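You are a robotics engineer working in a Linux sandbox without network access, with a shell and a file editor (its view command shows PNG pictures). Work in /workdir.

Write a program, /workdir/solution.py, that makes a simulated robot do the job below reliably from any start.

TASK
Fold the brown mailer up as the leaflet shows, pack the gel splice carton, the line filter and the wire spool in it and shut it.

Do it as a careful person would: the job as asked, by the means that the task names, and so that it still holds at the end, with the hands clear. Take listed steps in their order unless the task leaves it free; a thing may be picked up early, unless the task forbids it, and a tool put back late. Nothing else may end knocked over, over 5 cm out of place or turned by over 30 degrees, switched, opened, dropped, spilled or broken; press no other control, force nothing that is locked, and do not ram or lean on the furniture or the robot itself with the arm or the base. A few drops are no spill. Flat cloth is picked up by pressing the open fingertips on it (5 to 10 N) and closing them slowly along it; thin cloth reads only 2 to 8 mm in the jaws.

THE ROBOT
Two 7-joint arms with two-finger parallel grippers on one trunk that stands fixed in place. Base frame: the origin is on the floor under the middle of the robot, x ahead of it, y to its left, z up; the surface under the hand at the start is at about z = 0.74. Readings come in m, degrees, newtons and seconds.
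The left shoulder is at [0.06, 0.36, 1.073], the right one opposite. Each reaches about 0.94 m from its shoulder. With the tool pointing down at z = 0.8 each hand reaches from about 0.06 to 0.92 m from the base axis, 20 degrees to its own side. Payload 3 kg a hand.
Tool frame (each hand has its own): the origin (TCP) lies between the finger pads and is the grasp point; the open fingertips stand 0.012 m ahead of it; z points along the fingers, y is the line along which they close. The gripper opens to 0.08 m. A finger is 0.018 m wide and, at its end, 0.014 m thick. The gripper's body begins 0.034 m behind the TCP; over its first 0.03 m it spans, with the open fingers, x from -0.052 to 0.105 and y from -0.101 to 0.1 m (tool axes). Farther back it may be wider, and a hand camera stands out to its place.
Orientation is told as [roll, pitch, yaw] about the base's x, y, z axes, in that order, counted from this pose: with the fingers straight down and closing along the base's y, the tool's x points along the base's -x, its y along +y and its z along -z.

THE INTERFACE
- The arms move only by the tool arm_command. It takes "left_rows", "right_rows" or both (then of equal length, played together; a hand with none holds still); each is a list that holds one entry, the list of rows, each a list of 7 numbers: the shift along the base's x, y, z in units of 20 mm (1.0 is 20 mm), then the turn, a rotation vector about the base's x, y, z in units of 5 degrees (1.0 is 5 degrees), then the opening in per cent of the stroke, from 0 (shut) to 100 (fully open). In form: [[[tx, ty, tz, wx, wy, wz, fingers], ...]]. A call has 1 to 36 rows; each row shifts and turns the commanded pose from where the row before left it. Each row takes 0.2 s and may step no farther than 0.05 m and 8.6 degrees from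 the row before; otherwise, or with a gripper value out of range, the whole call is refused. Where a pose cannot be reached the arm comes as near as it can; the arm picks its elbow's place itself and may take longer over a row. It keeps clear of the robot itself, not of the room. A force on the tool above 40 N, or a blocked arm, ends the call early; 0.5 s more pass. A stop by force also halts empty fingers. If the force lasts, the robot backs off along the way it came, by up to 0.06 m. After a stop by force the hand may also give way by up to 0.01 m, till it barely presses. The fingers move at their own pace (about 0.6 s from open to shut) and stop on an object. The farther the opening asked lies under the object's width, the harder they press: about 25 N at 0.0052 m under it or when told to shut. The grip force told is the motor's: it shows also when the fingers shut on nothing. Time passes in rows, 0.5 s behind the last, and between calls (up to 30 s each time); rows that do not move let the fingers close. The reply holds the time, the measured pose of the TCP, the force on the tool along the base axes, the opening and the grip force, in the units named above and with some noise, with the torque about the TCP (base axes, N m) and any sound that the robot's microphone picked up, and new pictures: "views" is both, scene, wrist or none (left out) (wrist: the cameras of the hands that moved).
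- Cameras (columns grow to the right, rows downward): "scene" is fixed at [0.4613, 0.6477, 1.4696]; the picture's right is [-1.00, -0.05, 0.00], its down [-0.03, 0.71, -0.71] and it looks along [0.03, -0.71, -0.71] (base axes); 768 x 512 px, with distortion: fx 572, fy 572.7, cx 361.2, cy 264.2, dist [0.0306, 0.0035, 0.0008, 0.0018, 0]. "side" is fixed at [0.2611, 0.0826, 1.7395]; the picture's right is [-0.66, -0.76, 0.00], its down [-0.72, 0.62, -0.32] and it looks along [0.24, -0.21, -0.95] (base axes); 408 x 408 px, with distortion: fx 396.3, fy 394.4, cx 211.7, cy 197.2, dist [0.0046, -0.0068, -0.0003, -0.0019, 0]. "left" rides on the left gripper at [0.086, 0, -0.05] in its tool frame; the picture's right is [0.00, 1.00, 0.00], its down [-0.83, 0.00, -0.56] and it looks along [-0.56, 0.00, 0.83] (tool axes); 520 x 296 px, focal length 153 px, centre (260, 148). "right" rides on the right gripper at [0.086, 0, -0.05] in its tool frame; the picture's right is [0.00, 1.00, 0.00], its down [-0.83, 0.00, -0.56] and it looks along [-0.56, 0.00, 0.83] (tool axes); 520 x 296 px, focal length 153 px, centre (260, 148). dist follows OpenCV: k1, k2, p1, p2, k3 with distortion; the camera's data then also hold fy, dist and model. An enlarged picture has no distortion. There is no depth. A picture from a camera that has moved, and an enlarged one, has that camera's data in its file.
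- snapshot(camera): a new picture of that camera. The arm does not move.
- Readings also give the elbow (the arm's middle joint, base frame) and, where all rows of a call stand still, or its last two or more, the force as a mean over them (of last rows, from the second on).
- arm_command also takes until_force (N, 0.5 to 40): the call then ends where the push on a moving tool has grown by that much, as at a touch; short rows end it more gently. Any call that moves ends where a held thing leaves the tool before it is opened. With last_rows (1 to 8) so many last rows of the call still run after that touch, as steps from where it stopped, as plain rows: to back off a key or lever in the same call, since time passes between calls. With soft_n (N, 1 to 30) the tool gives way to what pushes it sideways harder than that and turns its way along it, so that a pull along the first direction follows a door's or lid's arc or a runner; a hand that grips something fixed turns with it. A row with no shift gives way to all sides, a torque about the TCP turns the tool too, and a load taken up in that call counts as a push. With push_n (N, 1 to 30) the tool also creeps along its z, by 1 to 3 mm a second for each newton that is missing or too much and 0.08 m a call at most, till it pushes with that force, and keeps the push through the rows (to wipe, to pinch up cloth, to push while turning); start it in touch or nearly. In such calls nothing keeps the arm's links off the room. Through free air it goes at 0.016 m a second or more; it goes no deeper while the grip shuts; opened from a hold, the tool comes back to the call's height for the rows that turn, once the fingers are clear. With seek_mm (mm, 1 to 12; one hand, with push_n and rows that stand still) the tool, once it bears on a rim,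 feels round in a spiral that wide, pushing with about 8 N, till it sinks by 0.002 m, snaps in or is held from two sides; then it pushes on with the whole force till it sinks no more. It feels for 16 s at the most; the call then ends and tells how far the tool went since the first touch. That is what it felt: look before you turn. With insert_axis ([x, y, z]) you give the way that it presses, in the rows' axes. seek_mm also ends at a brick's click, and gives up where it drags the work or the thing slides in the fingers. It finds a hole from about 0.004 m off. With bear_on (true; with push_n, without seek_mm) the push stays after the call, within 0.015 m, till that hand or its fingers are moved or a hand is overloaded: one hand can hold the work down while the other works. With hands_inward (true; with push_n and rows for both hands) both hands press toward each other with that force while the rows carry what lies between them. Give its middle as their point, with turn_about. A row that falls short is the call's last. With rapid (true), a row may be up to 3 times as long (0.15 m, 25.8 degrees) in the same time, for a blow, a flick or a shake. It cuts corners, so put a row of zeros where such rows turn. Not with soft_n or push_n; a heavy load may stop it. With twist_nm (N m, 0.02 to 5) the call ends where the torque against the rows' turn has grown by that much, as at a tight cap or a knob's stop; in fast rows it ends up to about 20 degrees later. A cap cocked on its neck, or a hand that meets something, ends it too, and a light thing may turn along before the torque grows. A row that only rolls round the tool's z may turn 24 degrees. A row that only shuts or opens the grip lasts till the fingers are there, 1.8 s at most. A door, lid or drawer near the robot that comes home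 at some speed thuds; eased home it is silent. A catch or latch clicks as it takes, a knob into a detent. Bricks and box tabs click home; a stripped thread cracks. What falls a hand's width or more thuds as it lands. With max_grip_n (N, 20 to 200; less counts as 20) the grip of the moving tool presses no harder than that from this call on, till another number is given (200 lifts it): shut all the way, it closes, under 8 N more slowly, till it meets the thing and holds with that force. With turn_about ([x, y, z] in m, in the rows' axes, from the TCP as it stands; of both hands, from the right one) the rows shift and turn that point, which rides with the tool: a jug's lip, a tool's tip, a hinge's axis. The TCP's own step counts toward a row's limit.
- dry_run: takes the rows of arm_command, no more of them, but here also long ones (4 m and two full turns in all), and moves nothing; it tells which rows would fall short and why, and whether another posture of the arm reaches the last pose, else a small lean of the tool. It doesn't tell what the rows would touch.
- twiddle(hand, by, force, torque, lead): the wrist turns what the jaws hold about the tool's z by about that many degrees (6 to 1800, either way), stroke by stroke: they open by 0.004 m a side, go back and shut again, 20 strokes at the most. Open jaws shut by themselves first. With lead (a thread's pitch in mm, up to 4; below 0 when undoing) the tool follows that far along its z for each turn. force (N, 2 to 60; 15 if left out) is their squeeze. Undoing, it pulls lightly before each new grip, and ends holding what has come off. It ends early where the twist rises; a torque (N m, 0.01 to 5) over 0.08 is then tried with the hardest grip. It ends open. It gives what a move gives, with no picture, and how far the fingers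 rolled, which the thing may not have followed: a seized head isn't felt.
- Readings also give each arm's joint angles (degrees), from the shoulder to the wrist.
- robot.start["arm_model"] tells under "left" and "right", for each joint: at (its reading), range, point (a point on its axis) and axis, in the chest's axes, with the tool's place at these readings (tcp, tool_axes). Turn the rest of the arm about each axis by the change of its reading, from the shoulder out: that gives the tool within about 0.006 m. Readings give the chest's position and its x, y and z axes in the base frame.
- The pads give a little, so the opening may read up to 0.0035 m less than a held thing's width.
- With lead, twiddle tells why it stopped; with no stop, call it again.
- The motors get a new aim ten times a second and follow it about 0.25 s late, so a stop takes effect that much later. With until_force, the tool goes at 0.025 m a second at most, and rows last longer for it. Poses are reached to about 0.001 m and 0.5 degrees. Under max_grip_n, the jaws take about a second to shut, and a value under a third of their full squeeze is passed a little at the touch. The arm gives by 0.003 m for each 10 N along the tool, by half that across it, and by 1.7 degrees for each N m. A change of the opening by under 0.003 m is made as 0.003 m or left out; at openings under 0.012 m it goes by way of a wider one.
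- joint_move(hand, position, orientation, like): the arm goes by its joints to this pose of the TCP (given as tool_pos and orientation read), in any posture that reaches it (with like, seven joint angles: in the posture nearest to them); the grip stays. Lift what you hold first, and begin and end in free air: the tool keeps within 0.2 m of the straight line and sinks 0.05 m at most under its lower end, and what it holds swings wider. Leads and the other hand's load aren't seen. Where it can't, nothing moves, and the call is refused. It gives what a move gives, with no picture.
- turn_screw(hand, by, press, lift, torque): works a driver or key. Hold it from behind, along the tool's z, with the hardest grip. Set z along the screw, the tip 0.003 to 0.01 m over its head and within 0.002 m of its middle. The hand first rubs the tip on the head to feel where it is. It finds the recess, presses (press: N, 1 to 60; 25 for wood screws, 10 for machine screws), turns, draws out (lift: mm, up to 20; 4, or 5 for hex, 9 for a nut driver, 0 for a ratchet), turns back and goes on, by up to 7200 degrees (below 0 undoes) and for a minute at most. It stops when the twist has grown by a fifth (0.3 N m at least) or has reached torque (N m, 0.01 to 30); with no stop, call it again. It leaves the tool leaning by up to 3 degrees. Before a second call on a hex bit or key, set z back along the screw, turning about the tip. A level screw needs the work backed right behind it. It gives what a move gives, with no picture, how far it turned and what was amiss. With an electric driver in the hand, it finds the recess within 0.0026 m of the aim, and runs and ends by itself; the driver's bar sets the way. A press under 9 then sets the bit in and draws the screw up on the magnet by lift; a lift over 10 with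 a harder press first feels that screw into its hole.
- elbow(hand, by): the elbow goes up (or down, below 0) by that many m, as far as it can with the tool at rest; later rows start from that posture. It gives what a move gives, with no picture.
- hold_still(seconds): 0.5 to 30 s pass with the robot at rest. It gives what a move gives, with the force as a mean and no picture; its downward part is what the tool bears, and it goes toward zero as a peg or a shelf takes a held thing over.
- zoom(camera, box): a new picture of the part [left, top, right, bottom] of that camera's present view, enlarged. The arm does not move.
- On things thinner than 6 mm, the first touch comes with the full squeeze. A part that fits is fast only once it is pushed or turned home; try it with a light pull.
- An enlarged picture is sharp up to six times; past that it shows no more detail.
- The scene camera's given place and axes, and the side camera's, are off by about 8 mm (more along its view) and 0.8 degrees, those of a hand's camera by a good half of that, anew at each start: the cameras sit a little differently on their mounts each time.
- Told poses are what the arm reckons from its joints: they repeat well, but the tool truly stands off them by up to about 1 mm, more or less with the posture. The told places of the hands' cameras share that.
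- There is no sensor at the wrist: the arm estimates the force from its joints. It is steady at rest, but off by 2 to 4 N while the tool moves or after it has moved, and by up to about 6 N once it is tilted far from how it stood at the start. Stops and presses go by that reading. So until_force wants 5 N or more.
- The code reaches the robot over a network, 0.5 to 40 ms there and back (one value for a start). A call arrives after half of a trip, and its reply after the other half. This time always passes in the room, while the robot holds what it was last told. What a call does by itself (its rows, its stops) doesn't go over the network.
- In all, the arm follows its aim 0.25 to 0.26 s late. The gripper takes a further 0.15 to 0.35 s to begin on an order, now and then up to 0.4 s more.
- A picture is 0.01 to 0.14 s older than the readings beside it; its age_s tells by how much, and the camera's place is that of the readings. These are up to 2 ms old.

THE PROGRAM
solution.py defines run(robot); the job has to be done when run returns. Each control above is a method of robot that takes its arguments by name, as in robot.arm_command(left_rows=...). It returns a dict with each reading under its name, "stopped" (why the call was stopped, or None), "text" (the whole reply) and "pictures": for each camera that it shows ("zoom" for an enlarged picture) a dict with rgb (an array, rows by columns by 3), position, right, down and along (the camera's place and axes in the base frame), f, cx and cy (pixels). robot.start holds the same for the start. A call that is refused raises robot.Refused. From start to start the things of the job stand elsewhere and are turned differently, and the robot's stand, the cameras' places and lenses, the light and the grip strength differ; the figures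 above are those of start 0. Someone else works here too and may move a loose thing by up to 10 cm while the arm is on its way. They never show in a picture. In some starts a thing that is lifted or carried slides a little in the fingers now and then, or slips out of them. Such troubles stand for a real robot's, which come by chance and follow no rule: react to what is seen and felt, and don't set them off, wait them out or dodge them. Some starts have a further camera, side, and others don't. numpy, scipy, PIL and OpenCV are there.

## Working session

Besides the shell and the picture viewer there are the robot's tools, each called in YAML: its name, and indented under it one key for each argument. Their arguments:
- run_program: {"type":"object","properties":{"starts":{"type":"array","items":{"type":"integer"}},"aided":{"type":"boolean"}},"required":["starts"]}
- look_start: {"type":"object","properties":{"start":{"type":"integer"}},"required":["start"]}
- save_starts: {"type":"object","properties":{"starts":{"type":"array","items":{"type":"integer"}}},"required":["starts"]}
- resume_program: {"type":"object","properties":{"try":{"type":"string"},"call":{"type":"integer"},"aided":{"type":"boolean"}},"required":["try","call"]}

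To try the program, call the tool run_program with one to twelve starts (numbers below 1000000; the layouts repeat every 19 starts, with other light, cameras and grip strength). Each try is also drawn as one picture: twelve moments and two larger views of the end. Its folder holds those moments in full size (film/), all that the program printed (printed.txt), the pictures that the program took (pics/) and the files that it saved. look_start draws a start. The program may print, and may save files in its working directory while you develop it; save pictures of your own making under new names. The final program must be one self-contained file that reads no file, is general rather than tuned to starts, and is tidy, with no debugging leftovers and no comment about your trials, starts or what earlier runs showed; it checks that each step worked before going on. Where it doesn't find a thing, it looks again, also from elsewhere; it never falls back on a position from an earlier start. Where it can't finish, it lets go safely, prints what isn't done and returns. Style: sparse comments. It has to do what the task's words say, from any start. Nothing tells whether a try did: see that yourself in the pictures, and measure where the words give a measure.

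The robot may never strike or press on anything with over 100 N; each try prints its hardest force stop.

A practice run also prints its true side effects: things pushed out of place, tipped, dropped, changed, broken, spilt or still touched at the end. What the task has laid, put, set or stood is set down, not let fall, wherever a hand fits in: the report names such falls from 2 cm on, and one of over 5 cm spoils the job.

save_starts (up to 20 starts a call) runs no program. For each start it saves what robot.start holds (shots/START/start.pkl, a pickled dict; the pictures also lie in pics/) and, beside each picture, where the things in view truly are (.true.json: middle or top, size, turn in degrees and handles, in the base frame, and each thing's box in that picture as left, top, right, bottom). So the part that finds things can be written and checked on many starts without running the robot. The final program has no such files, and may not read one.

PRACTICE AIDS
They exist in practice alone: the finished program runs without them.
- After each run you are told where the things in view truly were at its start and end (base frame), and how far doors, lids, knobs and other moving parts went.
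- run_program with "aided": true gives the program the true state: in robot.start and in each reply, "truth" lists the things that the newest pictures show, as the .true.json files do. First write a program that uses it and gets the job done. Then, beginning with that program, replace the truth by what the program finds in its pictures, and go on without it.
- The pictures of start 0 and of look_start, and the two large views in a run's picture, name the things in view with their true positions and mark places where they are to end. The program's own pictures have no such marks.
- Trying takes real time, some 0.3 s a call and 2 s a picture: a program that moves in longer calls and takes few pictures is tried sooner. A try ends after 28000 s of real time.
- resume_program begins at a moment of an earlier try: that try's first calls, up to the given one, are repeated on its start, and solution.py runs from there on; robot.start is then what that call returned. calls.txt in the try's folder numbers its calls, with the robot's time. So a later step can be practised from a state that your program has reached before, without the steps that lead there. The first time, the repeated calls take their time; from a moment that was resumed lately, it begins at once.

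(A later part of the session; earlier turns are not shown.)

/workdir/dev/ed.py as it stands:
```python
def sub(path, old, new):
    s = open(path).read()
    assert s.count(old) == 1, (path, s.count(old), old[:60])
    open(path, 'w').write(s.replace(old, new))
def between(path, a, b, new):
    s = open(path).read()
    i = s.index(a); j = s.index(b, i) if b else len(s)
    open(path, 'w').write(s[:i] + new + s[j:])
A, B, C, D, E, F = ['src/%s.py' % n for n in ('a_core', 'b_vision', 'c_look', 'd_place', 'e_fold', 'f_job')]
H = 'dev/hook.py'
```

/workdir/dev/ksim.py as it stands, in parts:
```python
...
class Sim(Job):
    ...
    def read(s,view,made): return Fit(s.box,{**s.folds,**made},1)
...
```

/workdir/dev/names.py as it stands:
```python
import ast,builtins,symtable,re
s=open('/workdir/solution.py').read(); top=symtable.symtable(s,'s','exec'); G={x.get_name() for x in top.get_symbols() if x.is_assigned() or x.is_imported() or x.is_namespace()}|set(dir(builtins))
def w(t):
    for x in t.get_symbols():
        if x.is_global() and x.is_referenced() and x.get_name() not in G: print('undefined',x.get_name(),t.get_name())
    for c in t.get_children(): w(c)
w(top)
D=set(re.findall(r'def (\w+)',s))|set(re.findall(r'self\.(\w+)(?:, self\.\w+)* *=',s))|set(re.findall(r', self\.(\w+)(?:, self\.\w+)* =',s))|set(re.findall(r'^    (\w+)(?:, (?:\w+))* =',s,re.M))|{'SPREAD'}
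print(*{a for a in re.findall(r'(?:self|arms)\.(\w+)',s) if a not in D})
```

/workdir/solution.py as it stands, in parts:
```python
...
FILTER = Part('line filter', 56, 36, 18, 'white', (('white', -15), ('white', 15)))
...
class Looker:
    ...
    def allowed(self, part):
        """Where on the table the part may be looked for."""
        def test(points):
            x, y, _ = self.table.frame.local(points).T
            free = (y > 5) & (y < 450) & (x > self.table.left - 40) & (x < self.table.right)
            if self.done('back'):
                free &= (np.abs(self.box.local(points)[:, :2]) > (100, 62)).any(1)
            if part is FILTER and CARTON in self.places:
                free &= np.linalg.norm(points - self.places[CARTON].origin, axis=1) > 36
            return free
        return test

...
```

View /workdir/dev/tmp.png

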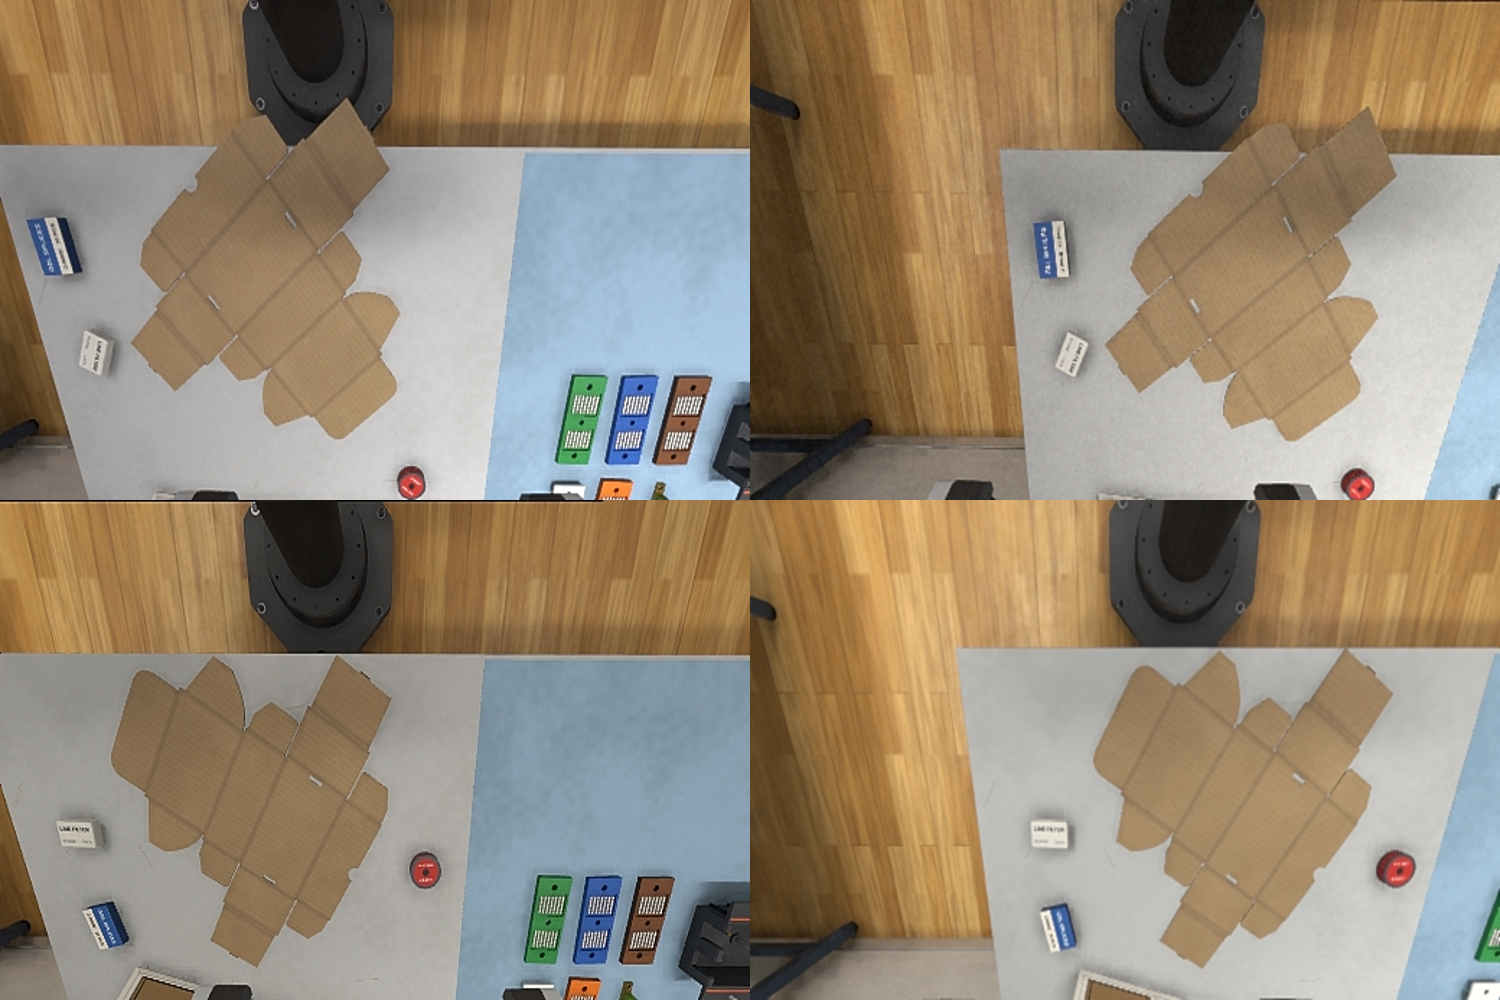

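```bash
cd /workdir && python3 - <<'E'
exec(open('dev/ed.py').read())
sub(C,'''            free = (y > 5) & (y < 450) & (x > self.table.left - 40) & (x < self.table.right)
''','''            free = (y > 5) & (y < (450 if part is FILTER else 540)) & (x > self.table.left - 40) & (x < self.table.right)
''')
sub(C,'''        """Where on the table the part may be looked for."""''','''        """Where on the table the part may be looked for; the leaflet and the carton have white like the filter's."""''')
E
cat > dev/final <<'E'
#!/bin/bash
cd /workdir; cat src/[a-f]_*.py > solution.py; python3 -m py_compile solution.py && python3 dev/names.py; python3 -m pyflakes solution.py 2>/dev/null; wc solution.py; md5sum solution.py
E
chmod +x dev/final; dev/final; timeout 500 python3 dev/ksim.py 8 $(seq 0 18); rm -rf src_085; cp -r src src_085
```

```text
 1544  8999 75186 solution.py
920edc5f55431b5a7ee71e2e543ed962  solution.py
('LEAF', 'raise the front wall', 'right') 16:j0=5 7:j0=5 [ 648. -174.  761.] front/place_blank/set_aside/go
('LEAF', 'pack the line filter', 'right') 16:j0=5 7:j0=5 [ 648. -174.  761.] sim/pack/take/go
('LEAF', 'pack the wire spool', 'left') 5:j8=-29 10:j8=-20 6:j8=5 [789. 245. 760.] sim/pack/take/go
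rows [2018, 1986, 2552, 2297, 1972, 2107, 2380, 2137, 1999, 1977, 2138, 1954, 2259, 1955, 1993, 2059, 2086, 2059, 1988] joint moves [14, 11, 16, 14, 12, 12, 14, 14, 13, 11, 11, 9, 13, 11, 10, 12, 13, 11, 10]
```

run_program:
  starts: [100,101,102,103,104,105,106,107,108,109,110,111]

```text
start 100: the program ran to its end; ended at 707 s after 390 calls; force stops 0; side effects: none; picture: runs/086_start100/film.png
truly, at the start (base frame, m): brown mailer middle [0.467, -0.009, 0.741], turned -51.0 degrees; gel splice carton middle [0.449, -0.29, 0.748], turned -176.0 degrees; brown mailer inside top [0.47, -0.007, 0.743], turned -51.0 degrees; line filter middle [0.585, -0.267, 0.749], turned -26.0 degrees; wire spool middle [0.791, 0.243, 0.748], turned 53.0 degrees; brown mailer left lid wing middle [0.533, 0.175, 0.741], turned to 0.0 degrees (shut 90.0, open 0.0); brown mailer right front ear middle [0.469, -0.146, 0.741], turned to -0.0 degrees (shut 90.0, open 0.0); brown mailer left back ear middle [0.464, 0.127, 0.741], turned to 0.0 degrees (shut 90.0, open 0.0); brown mailer lid middle [0.598, 0.097, 0.741], turned to -0.0 degrees (shut 90.0, open 0.0); brown mailer tuck flap middle [0.659, 0.147, 0.741], turned to -0.0 degrees (shut 90.0, open 0.0); brown mailer right wall top middle [0.566, -0.133, 0.741], turned to -0.0 degrees (shut 90.0, open 0.0); brown mailer right inner wall middle [0.589, -0.161, 0.741], turned to -0.0 degrees (shut 90.0, open 0.0); brown mailer back wall middle [0.533, 0.044, 0.741], turned to -0.0 degrees (shut 90.0, open 0.0); brown mailer right outer wall middle [0.543, -0.104, 0.741], turned to -0.0 degrees (shut 90.0, open 0.0); brown mailer front wall middle [0.401, -0.063, 0.741], turned to 0.0 degrees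 (shut 90.0, open 0.0); brown mailer left outer wall middle [0.39, 0.085, 0.741], turned to -0.0 degrees (shut 90.0, open 0.0)
truly, at the end (base frame, m): brown mailer middle [0.436, 0.031, 0.741], turned -88.0 degrees; gel splice carton middle [0.438, 0.007, 0.751], turned -178.0 degrees; brown mailer inside top [0.44, 0.031, 0.743], turned -88.0 degrees; line filter middle [0.435, 0.059, 0.752], turned 3.0 degrees; wire spool middle [0.427, 0.01, 0.768], turned 115.0 degrees; brown mailer left wall top middle [0.433, 0.116, 0.808], turned to 91.3 degrees (shut 90.0, open 0.0); brown mailer right wall top middle [0.439, -0.054, 0.808], turned to 91.4 degrees (shut 90.0, open 0.0); brown mailer left outer wall middle [0.433, 0.119, 0.775], turned to 89.6 degrees (shut 90.0, open 0.0); brown mailer right outer wall middle [0.439, -0.058, 0.775], turned to 89.6 degrees (shut 90.0, open 0.0); brown mailer left front ear middle [0.404, 0.115, 0.774], turned to 89.4 degrees (shut 90.0, open 0.0); brown mailer left inner wall middle [0.433, 0.112, 0.776], turned to 88.1 degrees (shut 90.0, open 0.0); brown mailer right front ear middle [0.41, -0.055, 0.774], turned to 89.7 degrees (shut 90.0, open 0.0); brown mailer left back ear middle [0.461, 0.117, 0.773], turned to 89.5 degrees (shut 90.0, open 0.0); brown mailer left lid wing middle [0.435, 0.105, 0.782], turned to 96.4 degrees (shut 90.0, open 0.0); brown mailer right inner wall middle [0.439, -0.051, 0.776], turned to 88.0 degrees (shut 90.0, open 0.0); brown mailer right lid wing middle [0.44, -0.045, 0.782], turned to 92.2 degrees (shut 90.0, open 0.0)
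truly, parts that move: brown mailer left lid wing turns from 90 (shut) to 0 (open) degrees: 0 at the start, -0.8 to 161.5 on the way, 96.4 at the end; brown mailer right front ear turns from 90 (shut) to 0 (open) degrees: -0 at the start, -16.3 to 159.4 on the way, 89.7 at the end; brown mailer left back ear turns from 90 (shut) to 0 (open) degrees: 0 at the start, 0 to 153.4 on the way, 89.5 at the end; brown mailer lid turns from 90 (shut) to 0 (open) degrees: -0 at the start, -13.7 to 91.5 on the way, 91.5 at the end; brown mailer tuck flap turns from 90 (shut) to 0 (open) degrees: -0 at the start, -0.5 to 115.2 on the way, 88.1 at the end; brown mailer right wall top turns from 90 (shut) to 0 (open) degrees: -0 at the start, -0 to 99.1 on the way, 91.4 at the end; brown mailer right inner wall turns from 90 (shut) to 0 (open) degrees: -0 at the start, -0 to 117.2 on the way, 88 at the end; brown mailer back wall turns from 90 (shut) to 0 (open) degrees: -0 at the start, -0.2 to 91.1 on the way, 91.1 at the end
The mailer is folded, packed and shut.

start 101: the program ran to its end; ended at 857 s after 460 calls; force stops 0; side effects: none; picture: runs/086_start101/film.png
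truly, at the start (base frame, m): brown mailer middle [0.552, 0.057, 0.741], turned 109.0 degrees; gel splice carton middle [0.379, -0.243, 0.748], turned -127.0 degrees; brown mailer inside top [0.549, 0.056, 0.743], turned 109.0 degrees; line filter middle [0.649, -0.231, 0.749], turned 94.0 degrees; wire spool middle [0.682, 0.26, 0.748], turned -74.0 degrees; brown mailer left inner wall middle [0.615, -0.127, 0.741], turned to -0.0 degrees (shut 90.0, open 0.0); brown mailer left back ear middle [0.508, -0.072, 0.741], turned to 0.0 degrees (shut 90.0, open 0.0); brown mailer left lid wing middle [0.426, -0.094, 0.741], turned to 0.0 degrees (shut 90.0, open 0.0); brown mailer left wall top middle [0.604, -0.093, 0.741], turned to -0.0 degrees (shut 90.0, open 0.0); brown mailer left outer wall middle [0.592, -0.059, 0.741], turned to -0.0 degrees (shut 90.0, open 0.0); brown mailer right front ear middle [0.597, 0.186, 0.741], turned to -0.0 degrees (shut 90.0, open 0.0); brown mailer back wall middle [0.472, 0.029, 0.741], turned to -0.0 degrees (shut 90.0, open 0.0); brown mailer lid middle [0.393, 0.002, 0.741], turned to -0.0 degrees (shut 90.0, open 0.0); brown mailer front wall middle [0.632, 0.084, 0.741], turned to 0.0 degrees (shut 90.0, open 0.0); brown mailer left front ear middle [0.666, -0.018, 0.741], turned to -0.0 degrees (shut 90.0, open 0.0); brown mailer right outer wall middle [0.513, 0.172, 0.741], turned to -0.0 degrees (shut 90.0, open 0.0)
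truly, at the end (base frame, m): brown mailer middle [0.429, 0.009, 0.741], turned -87.0 degrees; gel splice carton middle [0.43, -0.014, 0.751], turned -177.0 degrees; brown mailer inside top [0.433, 0.009, 0.743], turned -87.0 degrees; line filter middle [0.429, 0.037, 0.752], turned 2.0 degrees; wire spool middle [0.426, -0.01, 0.768], turned -14.0 degrees; brown mailer left wall top middle [0.425, 0.094, 0.808], turned to 92.7 degrees (shut 90.0, open 0.0); brown mailer right wall top middle [0.434, -0.076, 0.808], turned to 90.7 degrees (shut 90.0, open 0.0); brown mailer left outer wall middle [0.425, 0.097, 0.775], turned to 89.6 degrees (shut 90.0, open 0.0); brown mailer right outer wall middle [0.434, -0.08, 0.775], turned to 89.6 degrees (shut 90.0, open 0.0); brown mailer left front ear middle [0.396, 0.092, 0.774], turned to 89.4 degrees (shut 90.0, open 0.0); brown mailer right front ear middle [0.405, -0.078, 0.774], turned to 89.7 degrees (shut 90.0, open 0.0); brown mailer left inner wall middle [0.425, 0.09, 0.776], turned to 86.7 degrees (shut 90.0, open 0.0); brown mailer left back ear middle [0.453, 0.095, 0.773], turned to 89.5 degrees (shut 90.0, open 0.0); brown mailer left lid wing middle [0.427, 0.084, 0.782], turned to 95.0 degrees (shut 90.0, open 0.0); brown mailer right inner wall middle [0.433, -0.073, 0.776], turned to 88.7 degrees (shut 90.0, open 0.0); brown mailer right lid wing middle [0.435, -0.067, 0.782], turned to 93.2 degrees (shut 90.0, open 0.0)
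truly, parts that move: brown mailer left inner wall turns from 90 (shut) to 0 (open) degrees: -0 at the start, -0 to 109.1 on the way, 86.7 at the end; brown mailer left back ear turns from 90 (shut) to 0 (open) degrees: 0 at the start, 0 to 153.7 on the way, 89.5 at the end; brown mailer left lid wing turns from 90 (shut) to 0 (open) degrees: 0 at the start, -0.8 to 163.3 on the way, 95 at the end; brown mailer left wall top turns from 90 (shut) to 0 (open) degrees: -0 at the start, -0 to 98.1 on the way, 92.7 at the end; brown mailer left outer wall turns from 90 (shut) to 0 (open) degrees: -0 at the start, -0 to 90.4 on the way, 89.6 at the end; brown mailer right front ear turns from 90 (shut) to 0 (open) degrees: -0 at the start, -17 to 159.2 on the way, 89.7 at the end; brown mailer back wall turns from 90 (shut) to 0 (open) degrees: -0 at the start, -0.1 to 91.2 on the way, 91 at the end; brown mailer lid turns from 90 (shut) to 0 (open) degrees: -0 at the start, -10.7 to 91.5 on the way, 91.4 at the end
pack the wire spool: the wire spool is not in the mailer
The mailer is folded, packed and shut.

start 102: the program ran to its end; ended at 798 s after 434 calls; force stops 0; side effects: none; picture: runs/086_start102/film.png
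truly, at the start (base frame, m): brown mailer middle [0.491, 0.126, 0.741], turned -83.0 degrees; gel splice carton middle [0.482, -0.224, 0.748], turned 7.0 degrees; brown mailer inside top [0.495, 0.127, 0.743], turned -83.0 degrees; line filter middle [0.631, -0.098, 0.749], turned 33.0 degrees; wire spool middle [0.671, 0.369, 0.748], turned -129.0 degrees; brown mailer right inner wall middle [0.515, -0.067, 0.741], turned to -0.0 degrees (shut 90.0, open 0.0); brown mailer left outer wall middle [0.476, 0.247, 0.741], turned to -0.0 degrees (shut 90.0, open 0.0); brown mailer right wall top middle [0.51, -0.031, 0.741], turned to -0.0 degrees (shut 90.0, open 0.0); brown mailer left back ear middle [0.56, 0.243, 0.741], turned to 0.0 degrees (shut 90.0, open 0.0); brown mailer left wall top middle [0.471, 0.284, 0.741], turned to -0.0 degrees (shut 90.0, open 0.0); brown mailer right outer wall middle [0.506, 0.005, 0.741], turned to -0.0 degrees (shut 90.0, open 0.0); brown mailer left inner wall middle [0.467, 0.32, 0.741], turned to -0.0 degrees (shut 90.0, open 0.0); brown mailer left front ear middle [0.394, 0.223, 0.741], turned to -0.0 degrees (shut 90.0, open 0.0); brown mailer back wall middle [0.575, 0.137, 0.741], turned to -0.0 degrees (shut 90.0, open 0.0); brown mailer right front ear middle [0.421, 0.009, 0.741], turned to -0.0 degrees (shut 90.0, open 0.0); brown mailer left lid wing middle [0.645, 0.248, 0.741], turned to 0.0 degrees (shut 90.0, open 0.0)
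truly, at the end (base frame, m): brown mailer middle [0.436, 0.029, 0.741], turned -87.0 degrees; gel splice carton middle [0.437, 0.005, 0.751], turned 4.0 degrees; brown mailer inside top [0.44, 0.03, 0.743], turned -87.0 degrees; line filter middle [0.435, 0.053, 0.752], turned 4.0 degrees; wire spool middle [0.431, 0.007, 0.768], turned -96.0 degrees; brown mailer left wall top middle [0.431, 0.114, 0.808], turned to 93.4 degrees (shut 90.0, open 0.0); brown mailer right wall top middle [0.441, -0.056, 0.808], turned to 90.9 degrees (shut 90.0, open 0.0); brown mailer left outer wall middle [0.43, 0.118, 0.775], turned to 89.6 degrees (shut 90.0, open 0.0); brown mailer right outer wall middle [0.441, -0.059, 0.775], turned to 89.6 degrees (shut 90.0, open 0.0); brown mailer left front ear middle [0.402, 0.113, 0.774], turned to 89.5 degrees (shut 90.0, open 0.0); brown mailer left inner wall middle [0.431, 0.111, 0.775], turned to 86.0 degrees (shut 90.0, open 0.0); brown mailer right front ear middle [0.412, -0.057, 0.774], turned to 89.8 degrees (shut 90.0, open 0.0); brown mailer left back ear middle [0.459, 0.116, 0.773], turned to 89.5 degrees (shut 90.0, open 0.0); brown mailer left lid wing middle [0.433, 0.104, 0.782], turned to 95.1 degrees (shut 90.0, open 0.0); brown mailer right inner wall middle [0.441, -0.052, 0.776], turned to 88.5 degrees (shut 90.0, open 0.0); brown mailer right lid wing middle [0.442, -0.046, 0.782], turned to 93.4 degrees (shut 90.0, open 0.0)
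truly, parts that move: brown mailer right inner wall turns from 90 (shut) to 0 (open) degrees: -0 at the start, -0 to 118.6 on the way, 88.5 at the end; brown mailer left outer wall turns from 90 (shut) to 0 (open) degrees: -0 at the start, -0 to 90.4 on the way, 89.6 at the end; brown mailer right wall top turns from 90 (shut) to 0 (open) degrees: -0 at the start, -0 to 96.7 on the way, 90.9 at the end; brown mailer left back ear turns from 90 (shut) to 0 (open) degrees: 0 at the start, 0 to 156.8 on the way, 89.5 at the end; brown mailer left wall top turns from 90 (shut) to 0 (open) degrees: -0 at the start, -0 to 99.1 on the way, 93.4 at the end; brown mailer right outer wall turns from 90 (shut) to 0 (open) degrees: -0 at the start, -0 to 90.5 on the way, 89.6 at the end; brown mailer left inner wall turns from 90 (shut) to 0 (open) degrees: -0 at the start, -0 to 98.9 on the way, 86 at the end; brown mailer left front ear turns from 90 (shut) to 0 (open) degrees: -0 at the start, -12.2 to 160.7 on the way, 89.5 at the end
The mailer is folded, packed and shut.

start 103: the program ran to its end; ended at 743 s after 408 calls; force stops 0; side effects: none; picture: runs/086_start103/film.png
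truly, at the start (base frame, m): brown mailer middle [0.446, 0.049, 0.741], turned -92.0 degrees; gel splice carton middle [0.581, -0.149, 0.748], turned -104.0 degrees; brown mailer inside top [0.45, 0.049, 0.743], turned -92.0 degrees; line filter middle [0.361, -0.244, 0.749], turned 73.0 degrees; wire spool middle [0.724, 0.237, 0.748], turned -102.0 degrees; brown mailer right inner wall middle [0.44, -0.146, 0.741], turned to -0.0 degrees (shut 90.0, open 0.0); brown mailer right wall top middle [0.441, -0.11, 0.741], turned to -0.0 degrees (shut 90.0, open 0.0); brown mailer right back ear middle [0.526, -0.061, 0.741], turned to 0.0 degrees (shut 90.0, open 0.0); brown mailer right outer wall middle [0.443, -0.073, 0.741], turned to -0.0 degrees (shut 90.0, open 0.0); brown mailer right lid wing middle [0.611, -0.058, 0.741], turned to 0.0 degrees (shut 90.0, open 0.0); brown mailer left lid wing middle [0.617, 0.145, 0.741], turned to 0.0 degrees (shut 90.0, open 0.0); brown mailer left back ear middle [0.533, 0.154, 0.741], turned to 0.0 degrees (shut 90.0, open 0.0); brown mailer right front ear middle [0.359, -0.056, 0.741], turned to -0.0 degrees (shut 90.0, open 0.0); leaflet middle [0.906, 0.118, 0.873], turned -98.0 degrees; brown mailer lid middle [0.615, 0.044, 0.741], turned to -0.0 degrees (shut 90.0, open 0.0); brown mailer tuck flap middle [0.694, 0.041, 0.741], turned to -0.0 degrees (shut 90.0, open 0.0)
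truly, at the end (base frame, m): brown mailer middle [0.446, 0.026, 0.741], turned -85.0 degrees; gel splice carton middle [0.449, 0.003, 0.751], turned -174.0 degrees; brown mailer inside top [0.45, 0.026, 0.743], turned -85.0 degrees; line filter middle [0.44, 0.054, 0.752], turned 5.0 degrees; wire spool middle [0.442, 0.005, 0.768], turned -66.0 degrees; brown mailer right wall top middle [0.454, -0.059, 0.809], turned to 87.1 degrees (shut 90.0, open 0.0); brown mailer left wall top middle [0.438, 0.11, 0.808], turned to 92.1 degrees (shut 90.0, open 0.0); brown mailer right outer wall middle [0.455, -0.063, 0.775], turned to 89.6 degrees (shut 90.0, open 0.0); brown mailer right front ear middle [0.425, -0.062, 0.774], turned to 89.6 degrees (shut 90.0, open 0.0); brown mailer left outer wall middle [0.438, 0.114, 0.775], turned to 89.6 degrees (shut 90.0, open 0.0); brown mailer right inner wall middle [0.454, -0.055, 0.776], turned to 92.3 degrees (shut 90.0, open 0.0); brown mailer right lid wing middle [0.455, -0.05, 0.782], turned to 92.5 degrees (shut 90.0, open 0.0); brown mailer left back ear middle [0.466, 0.113, 0.773], turned to 89.5 degrees (shut 90.0, open 0.0); brown mailer left inner wall middle [0.439, 0.107, 0.776], turned to 87.3 degrees (shut 90.0, open 0.0); brown mailer left front ear middle [0.409, 0.108, 0.774], turned to 89.4 degrees (shut 90.0, open 0.0); brown mailer right back ear middle [0.482, -0.057, 0.773], turned to 89.5 degrees (shut 90.0, open 0.0)
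truly, parts that move: brown mailer right inner wall turns from 90 (shut) to 0 (open) degrees: -0 at the start, -0 to 111.4 on the way, 92.3 at the end; brown mailer right wall top turns from 90 (shut) to 0 (open) degrees: -0 at the start, -0 to 98.8 on the way, 87.1 at the end; brown mailer right back ear turns from 90 (shut) to 0 (open) degrees: 0 at the start, 0 to 154.5 on the way, 89.5 at the end; brown mailer right outer wall turns from 90 (shut) to 0 (open) degrees: -0 at the start, -0 to 90.5 on the way, 89.6 at the end; brown mailer right lid wing turns from 90 (shut) to 0 (open) degrees: 0 at the start, -0.8 to 163.4 on the way, 92.5 at the end; brown mailer left lid wing turns from 90 (shut) to 0 (open) degrees: 0 at the start, -1.9 to 163.5 on the way, 97.3 at the end; brown mailer left back ear turns from 90 (shut) to 0 (open) degrees: 0 at the start, 0 to 155.2 on the way, 89.5 at the end; brown mailer right front ear turns from 90 (shut) to 0 (open) degrees: -0 at the start, -16.5 to 158.5 on the way, 89.6 at the end
raise the back wall: the lid is not in the fingers
The mailer is folded, packed and shut.

start 104: the program ran to its end; ended at 778 s after 434 calls; force stops 0; side effects: none; picture: runs/086_start104/film.png
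truly, at the start (base frame, m): brown mailer middle [0.379, -0.017, 0.741], turned -76.0 degrees; gel splice carton middle [0.587, -0.202, 0.748], turned 178.0 degrees; brown mailer inside top [0.383, -0.016, 0.743], turned -76.0 degrees; line filter middle [0.429, -0.332, 0.749], turned -144.0 degrees; wire spool middle [0.601, 0.184, 0.748], turned -34.0 degrees; brown mailer left lid wing middle [0.518, 0.123, 0.741], turned to 0.0 degrees (shut 90.0, open 0.0); brown mailer tuck flap middle [0.62, 0.044, 0.741], turned to -0.0 degrees (shut 90.0, open 0.0); brown mailer right inner wall middle [0.427, -0.206, 0.741], turned to -0.0 degrees (shut 90.0, open 0.0); brown mailer lid middle [0.543, 0.024, 0.741], turned to -0.0 degrees (shut 90.0, open 0.0); brown mailer right wall top middle [0.418, -0.171, 0.741], turned to -0.0 degrees (shut 90.0, open 0.0); leaflet middle [0.821, -0.032, 0.873], turned -87.0 degrees; brown mailer right outer wall middle [0.409, -0.135, 0.741], turned to -0.0 degrees (shut 90.0, open 0.0); brown mailer left back ear middle [0.434, 0.108, 0.741], turned to 0.0 degrees (shut 90.0, open 0.0); brown mailer back wall middle [0.462, 0.004, 0.741], turned to -0.0 degrees (shut 90.0, open 0.0); brown mailer right back ear middle [0.487, -0.101, 0.741], turned to 0.0 degrees (shut 90.0, open 0.0); brown mailer right front ear middle [0.325, -0.142, 0.741], turned to -0.0 degrees (shut 90.0, open 0.0)
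truly, at the end (base frame, m): brown mailer middle [0.379, 0.004, 0.741], turned -86.0 degrees; gel splice carton middle [0.382, -0.018, 0.751], turned -176.0 degrees; brown mailer inside top [0.383, 0.005, 0.743], turned -86.0 degrees; line filter middle [0.382, 0.033, 0.752], turned -177.0 degrees; wire spool middle [0.374, -0.016, 0.768], turned 39.0 degrees; brown mailer left wall top middle [0.373, 0.089, 0.808], turned to 91.5 degrees (shut 90.0, open 0.0); brown mailer right wall top middle [0.385, -0.081, 0.808], turned to 90.5 degrees (shut 90.0, open 0.0); brown mailer left outer wall middle [0.373, 0.093, 0.775], turned to 89.6 degrees (shut 90.0, open 0.0); brown mailer right outer wall middle [0.386, -0.084, 0.775], turned to 89.6 degrees (shut 90.0, open 0.0); brown mailer left back ear middle [0.401, 0.091, 0.773], turned to 89.5 degrees (shut 90.0, open 0.0); brown mailer left inner wall middle [0.374, 0.086, 0.776], turned to 87.9 degrees (shut 90.0, open 0.0); brown mailer left lid wing middle [0.376, 0.079, 0.782], turned to 94.5 degrees (shut 90.0, open 0.0); brown mailer right front ear middle [0.356, -0.083, 0.774], turned to 89.5 degrees (shut 90.0, open 0.0); brown mailer left front ear middle [0.344, 0.087, 0.774], turned to 89.5 degrees (shut 90.0, open 0.0); brown mailer right inner wall middle [0.385, -0.077, 0.776], turned to 88.9 degrees (shut 90.0, open 0.0); brown mailer right lid wing middle [0.387, -0.071, 0.782], turned to 92.2 degrees (shut 90.0, open 0.0)
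truly, parts that move: brown mailer left lid wing turns from 90 (shut) to 0 (open) degrees: 0 at the start, -0.4 to 160.6 on the way, 94.5 at the end; brown mailer tuck flap turns from 90 (shut) to 0 (open) degrees: -0 at the start, -0.3 to 120 on the way, 88.1 at the end; brown mailer right inner wall turns from 90 (shut) to 0 (open) degrees: -0 at the start, -0 to 119.9 on the way, 88.9 at the end; brown mailer lid turns from 90 (shut) to 0 (open) degrees: -0 at the start, -14.3 to 91.5 on the way, 91.5 at the end; brown mailer right wall top turns from 90 (shut) to 0 (open) degrees: -0 at the start, -0 to 98.4 on the way, 90.5 at the end; brown mailer right outer wall turns from 90 (shut) to 0 (open) degrees: -0 at the start, -0 to 90.5 on the way, 89.6 at the end; brown mailer left back ear turns from 90 (shut) to 0 (open) degrees: 0 at the start, 0 to 152.6 on the way, 89.5 at the end; brown mailer back wall turns from 90 (shut) to 0 (open) degrees: -0 at the start, -0.3 to 91.2 on the way, 91 at the end
pack the wire spool: the wire spool is not in the mailer
The mailer is folded, packed and shut.

start 105: the program ran to its end; ended at 765 s after 407 calls; force stops 0; side effects: none; picture: runs/086_start105/film.png
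truly, at the start (base frame, m): brown mailer middle [0.421, 0.092, 0.741], turned -62.0 degrees; gel splice carton middle [0.367, -0.145, 0.748], turned 25.0 degrees; brown mailer inside top [0.424, 0.094, 0.743], turned -62.0 degrees; line filter middle [0.559, -0.144, 0.749], turned 36.0 degrees; wire spool middle [0.703, 0.313, 0.748], turned 7.0 degrees; brown mailer left lid wing middle [0.521, 0.261, 0.741], turned to 0.0 degrees (shut 90.0, open 0.0); brown mailer tuck flap middle [0.64, 0.209, 0.741], turned to -0.0 degrees (shut 90.0, open 0.0); brown mailer lid middle [0.569, 0.172, 0.741], turned to -0.0 degrees (shut 90.0, open 0.0); brown mailer right inner wall middle [0.513, -0.079, 0.741], turned to -0.0 degrees (shut 90.0, open 0.0); brown mailer left back ear middle [0.444, 0.227, 0.741], turned to 0.0 degrees (shut 90.0, open 0.0); brown mailer right wall top middle [0.496, -0.048, 0.741], turned to -0.0 degrees (shut 90.0, open 0.0); brown mailer right outer wall middle [0.478, -0.015, 0.741], turned to -0.0 degrees (shut 90.0, open 0.0); brown mailer back wall middle [0.496, 0.132, 0.741], turned to -0.0 degrees (shut 90.0, open 0.0); brown mailer right back ear middle [0.545, 0.037, 0.741], turned to 0.0 degrees (shut 90.0, open 0.0); leaflet middle [0.863, 0.237, 0.873], turned -93.0 degrees; brown mailer right lid wing middle [0.617, 0.082, 0.741], turned to 0.0 degrees (shut 90.0, open 0.0)
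truly, at the end (base frame, m): brown mailer middle [0.427, 0.027, 0.741], turned -88.0 degrees; gel splice carton middle [0.429, 0.005, 0.751], turned 2.0 degrees; brown mailer inside top [0.431, 0.027, 0.743], turned -88.0 degrees; line filter middle [0.428, 0.054, 0.752], turned 1.0 degrees; wire spool middle [0.421, 0.005, 0.768], turned 39.0 degrees; brown mailer left wall top middle [0.424, 0.112, 0.808], turned to 92.1 degrees (shut 90.0, open 0.0); brown mailer right wall top middle [0.429, -0.058, 0.808], turned to 91.1 degrees (shut 90.0, open 0.0); brown mailer left outer wall middle [0.424, 0.116, 0.775], turned to 89.6 degrees (shut 90.0, open 0.0); brown mailer right outer wall middle [0.43, -0.061, 0.775], turned to 89.6 degrees (shut 90.0, open 0.0); brown mailer left front ear middle [0.395, 0.111, 0.774], turned to 89.5 degrees (shut 90.0, open 0.0); brown mailer right front ear middle [0.4, -0.059, 0.774], turned to 89.8 degrees (shut 90.0, open 0.0); brown mailer left inner wall middle [0.424, 0.109, 0.776], turned to 87.3 degrees (shut 90.0, open 0.0); brown mailer left lid wing middle [0.426, 0.103, 0.782], turned to 93.2 degrees (shut 90.0, open 0.0); brown mailer left back ear middle [0.452, 0.113, 0.773], turned to 89.5 degrees (shut 90.0, open 0.0); brown mailer right inner wall middle [0.429, -0.054, 0.776], turned to 88.3 degrees (shut 90.0, open 0.0); brown mailer right lid wing middle [0.431, -0.048, 0.782], turned to 93.6 degrees (shut 90.0, open 0.0)
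truly, parts that move: brown mailer left lid wing turns from 90 (shut) to 0 (open) degrees: 0 at the start, -1.3 to 159.2 on the way, 93.2 at the end; brown mailer tuck flap turns from 90 (shut) to 0 (open) degrees: -0 at the start, -0.6 to 114.8 on the way, 88.1 at the end; brown mailer lid turns from 90 (shut) to 0 (open) degrees: -0 at the start, -13.3 to 91.5 on the way, 91.5 at the end; brown mailer right inner wall turns from 90 (shut) to 0 (open) degrees: -0 at the start, -0 to 119.2 on the way, 88.3 at the end; brown mailer left back ear turns from 90 (shut) to 0 (open) degrees: 0 at the start, 0 to 153.9 on the way, 89.5 at the end; brown mailer right wall top turns from 90 (shut) to 0 (open) degrees: -0 at the start, -0.1 to 98.5 on the way, 91.1 at the end; brown mailer right outer wall turns from 90 (shut) to 0 (open) degrees: -0 at the start, -0 to 90.4 on the way, 89.6 at the end; brown mailer back wall turns from 90 (shut) to 0 (open) degrees: -0 at the start, -0.3 to 91.1 on the way, 91.1 at the end
The mailer is folded, packed and shut.

start 106: the program ran to its end; ended at 689 s after 368 calls; force stops 0; side effects: none; picture: runs/086_start106/film.png
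truly, at the start (base frame, m): brown mailer middle [0.38, -0.103, 0.741], turned -72.0 degrees; gel splice carton middle [0.611, -0.259, 0.748], turned -18.0 degrees; brown mailer inside top [0.384, -0.102, 0.743], turned -72.0 degrees; line filter middle [0.416, -0.4, 0.749], turned -45.0 degrees; wire spool middle [0.492, 0.223, 0.748], turned 154.0 degrees; brown mailer right inner wall middle [0.44, -0.289, 0.741], turned to -0.0 degrees (shut 90.0, open 0.0); brown mailer right wall top middle [0.429, -0.255, 0.741], turned to -0.0 degrees (shut 90.0, open 0.0); brown mailer right outer wall middle [0.417, -0.219, 0.741], turned to -0.0 degrees (shut 90.0, open 0.0); brown mailer right front ear middle [0.334, -0.231, 0.741], turned to -0.0 degrees (shut 90.0, open 0.0); brown mailer right back ear middle [0.493, -0.18, 0.741], turned to 0.0 degrees (shut 90.0, open 0.0); brown mailer left back ear middle [0.426, 0.025, 0.741], turned to 0.0 degrees (shut 90.0, open 0.0); brown mailer left outer wall middle [0.342, 0.013, 0.741], turned to -0.0 degrees (shut 90.0, open 0.0); brown mailer left wall top middle [0.331, 0.048, 0.741], turned to -0.0 degrees (shut 90.0, open 0.0); brown mailer left lid wing middle [0.509, 0.045, 0.741], turned to 0.0 degrees (shut 90.0, open 0.0); brown mailer left inner wall middle [0.32, 0.082, 0.741], turned to -0.0 degrees (shut 90.0, open 0.0); brown mailer back wall middle [0.461, -0.077, 0.741], turned to -0.0 degrees (shut 90.0, open 0.0)
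truly, at the end (base frame, m): brown mailer middle [0.385, -0.02, 0.741], turned -86.0 degrees; gel splice carton middle [0.388, -0.043, 0.751], turned 4.0 degrees; brown mailer inside top [0.389, -0.019, 0.743], turned -86.0 degrees; line filter middle [0.384, 0.008, 0.752], turned 5.0 degrees; wire spool middle [0.382, -0.04, 0.768], turned -173.0 degrees; brown mailer left wall top middle [0.379, 0.065, 0.808], turned to 92.3 degrees (shut 90.0, open 0.0); brown mailer right wall top middle [0.391, -0.105, 0.808], turned to 91.8 degrees (shut 90.0, open 0.0); brown mailer left outer wall middle [0.379, 0.069, 0.775], turned to 89.6 degrees (shut 90.0, open 0.0); brown mailer right outer wall middle [0.392, -0.108, 0.775], turned to 89.6 degrees (shut 90.0, open 0.0); brown mailer left back ear middle [0.407, 0.067, 0.773], turned to 89.5 degrees (shut 90.0, open 0.0); brown mailer left inner wall middle [0.379, 0.062, 0.776], turned to 87.0 degrees (shut 90.0, open 0.0); brown mailer right front ear middle [0.362, -0.107, 0.774], turned to 89.6 degrees (shut 90.0, open 0.0); brown mailer left lid wing middle [0.381, 0.055, 0.782], turned to 94.3 degrees (shut 90.0, open 0.0); brown mailer left front ear middle [0.35, 0.063, 0.774], turned to 89.4 degrees (shut 90.0, open 0.0); brown mailer right inner wall middle [0.391, -0.101, 0.776], turned to 87.6 degrees (shut 90.0, open 0.0); brown mailer right lid wing middle [0.393, -0.095, 0.782], turned to 92.9 degrees (shut 90.0, open 0.0)
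truly, parts that move: brown mailer right inner wall turns from 90 (shut) to 0 (open) degrees: -0 at the start, -0 to 100.2 on the way, 87.6 at the end; brown mailer right wall top turns from 90 (shut) to 0 (open) degrees: -0 at the start, -0.1 to 98.9 on the way, 91.8 at the end; brown mailer right outer wall turns from 90 (shut) to 0 (open) degrees: -0 at the start, -0 to 90.4 on the way, 89.6 at the end; brown mailer right front ear turns from 90 (shut) to 0 (open) degrees: -0 at the start, -17.9 to 159.1 on the way, 89.6 at the end; brown mailer right back ear turns from 90 (shut) to 0 (open) degrees: 0 at the start, 0 to 153.4 on the way, 89.5 at the end; brown mailer left back ear turns from 90 (shut) to 0 (open) degrees: 0 at the start, 0 to 154.3 on the way, 89.5 at the end; brown mailer left outer wall turns from 90 (shut) to 0 (open) degrees: -0 at the start, -0 to 90.4 on the way, 89.6 at the end; brown mailer left wall top turns from 90 (shut) to 0 (open) degrees: -0 at the start, -0 to 99.2 on the way, 92.3 at the end
The mailer is folded, packed and shut.

start 107: the program ran to its end; ended at 790 s after 422 calls; force stops 0; side effects: none; picture: runs/086_start107/film.png
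truly, at the start (base frame, m): brown mailer middle [0.554, 0.042, 0.741], turned 148.0 degrees; gel splice carton middle [0.696, -0.29, 0.748], turned 11.0 degrees; brown mailer inside top [0.552, 0.039, 0.743], turned 148.0 degrees; line filter middle [0.555, -0.294, 0.749], turned 88.0 degrees; wire spool middle [0.606, 0.26, 0.748], turned -86.0 degrees; brown mailer right front ear middle [0.506, 0.17, 0.741], turned to -0.0 degrees (shut 90.0, open 0.0); brown mailer right outer wall middle [0.45, 0.106, 0.741], turned to -0.0 degrees (shut 90.0, open 0.0); brown mailer right wall top middle [0.419, 0.126, 0.741], turned to -0.0 degrees (shut 90.0, open 0.0); brown mailer right inner wall middle [0.388, 0.144, 0.741], turned to -0.0 degrees (shut 90.0, open 0.0); brown mailer tuck flap middle [0.423, -0.169, 0.741], turned to -0.0 degrees (shut 90.0, open 0.0); brown mailer front wall middle [0.598, 0.114, 0.741], turned to 0.0 degrees (shut 90.0, open 0.0); brown mailer left lid wing middle [0.552, -0.154, 0.741], turned to 0.0 degrees (shut 90.0, open 0.0); brown mailer right back ear middle [0.418, 0.028, 0.741], turned to 0.0 degrees (shut 90.0, open 0.0); brown mailer lid middle [0.465, -0.101, 0.741], turned to -0.0 degrees (shut 90.0, open 0.0); brown mailer back wall middle [0.509, -0.03, 0.741], turned to -0.0 degrees (shut 90.0, open 0.0); brown mailer left front ear middle [0.689, 0.057, 0.741], turned to -0.0 degrees (shut 90.0, open 0.0)
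truly, at the end (base frame, m): brown mailer middle [0.425, 0.004, 0.741], turned -83.0 degrees; gel splice carton middle [0.427, -0.019, 0.751], turned 6.0 degrees; brown mailer inside top [0.429, 0.005, 0.743], turned -83.0 degrees; line filter middle [0.419, 0.03, 0.752], turned 7.0 degrees; wire spool middle [0.419, -0.019, 0.768], turned -20.0 degrees; brown mailer left wall top middle [0.414, 0.089, 0.808], turned to 91.9 degrees (shut 90.0, open 0.0); brown mailer right wall top middle [0.435, -0.08, 0.808], turned to 91.6 degrees (shut 90.0, open 0.0); brown mailer left outer wall middle [0.414, 0.092, 0.775], turned to 89.6 degrees (shut 90.0, open 0.0); brown mailer right outer wall middle [0.435, -0.084, 0.775], turned to 89.6 degrees (shut 90.0, open 0.0); brown mailer right front ear middle [0.406, -0.084, 0.774], turned to 89.6 degrees (shut 90.0, open 0.0); brown mailer left back ear middle [0.442, 0.092, 0.773], turned to 89.5 degrees (shut 90.0, open 0.0); brown mailer left inner wall middle [0.415, 0.085, 0.776], turned to 87.5 degrees (shut 90.0, open 0.0); brown mailer left lid wing middle [0.417, 0.079, 0.782], turned to 94.2 degrees (shut 90.0, open 0.0); brown mailer left front ear middle [0.385, 0.085, 0.774], turned to 89.5 degrees (shut 90.0, open 0.0); brown mailer right inner wall middle [0.435, -0.077, 0.776], turned to 87.8 degrees (shut 90.0, open 0.0); brown mailer right lid wing middle [0.436, -0.071, 0.782], turned to 92.0 degrees (shut 90.0, open 0.0)
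truly, parts that move: brown mailer right front ear turns from 90 (shut) to 0 (open) degrees: -0 at the start, -13.7 to 157.6 on the way, 89.6 at the end; brown mailer right outer wall turns from 90 (shut) to 0 (open) degrees: -0 at the start, -0 to 90.5 on the way, 89.6 at the end; brown mailer right wall top turns from 90 (shut) to 0 (open) degrees: -0 at the start, -0.3 to 98.5 on the way, 91.6 at the end; brown mailer right inner wall turns from 90 (shut) to 0 (open) degrees: -0 at the start, -0.4 to 117.1 on the way, 87.8 at the end; brown mailer tuck flap turns from 90 (shut) to 0 (open) degrees: -0 at the start, -0.6 to 132.1 on the way, 88.2 at the end; brown mailer front wall turns from 90 (shut) to 0 (open) degrees: 0 at the start, 0 to 141.6 on the way, 89.3 at the end; brown mailer left lid wing turns from 90 (shut) to 0 (open) degrees: 0 at the start, -0.7 to 161.4 on the way, 94.2 at the end; brown mailer right back ear turns from 90 (shut) to 0 (open) degrees: 0 at the start, 0 to 153.7 on the way, 89.5 at the end
The mailer is folded, packed and shut.

start 108: the program ran to its end; ended at 674 s after 363 calls; force stops 0; side effects: none; picture: runs/086_start108/film.png
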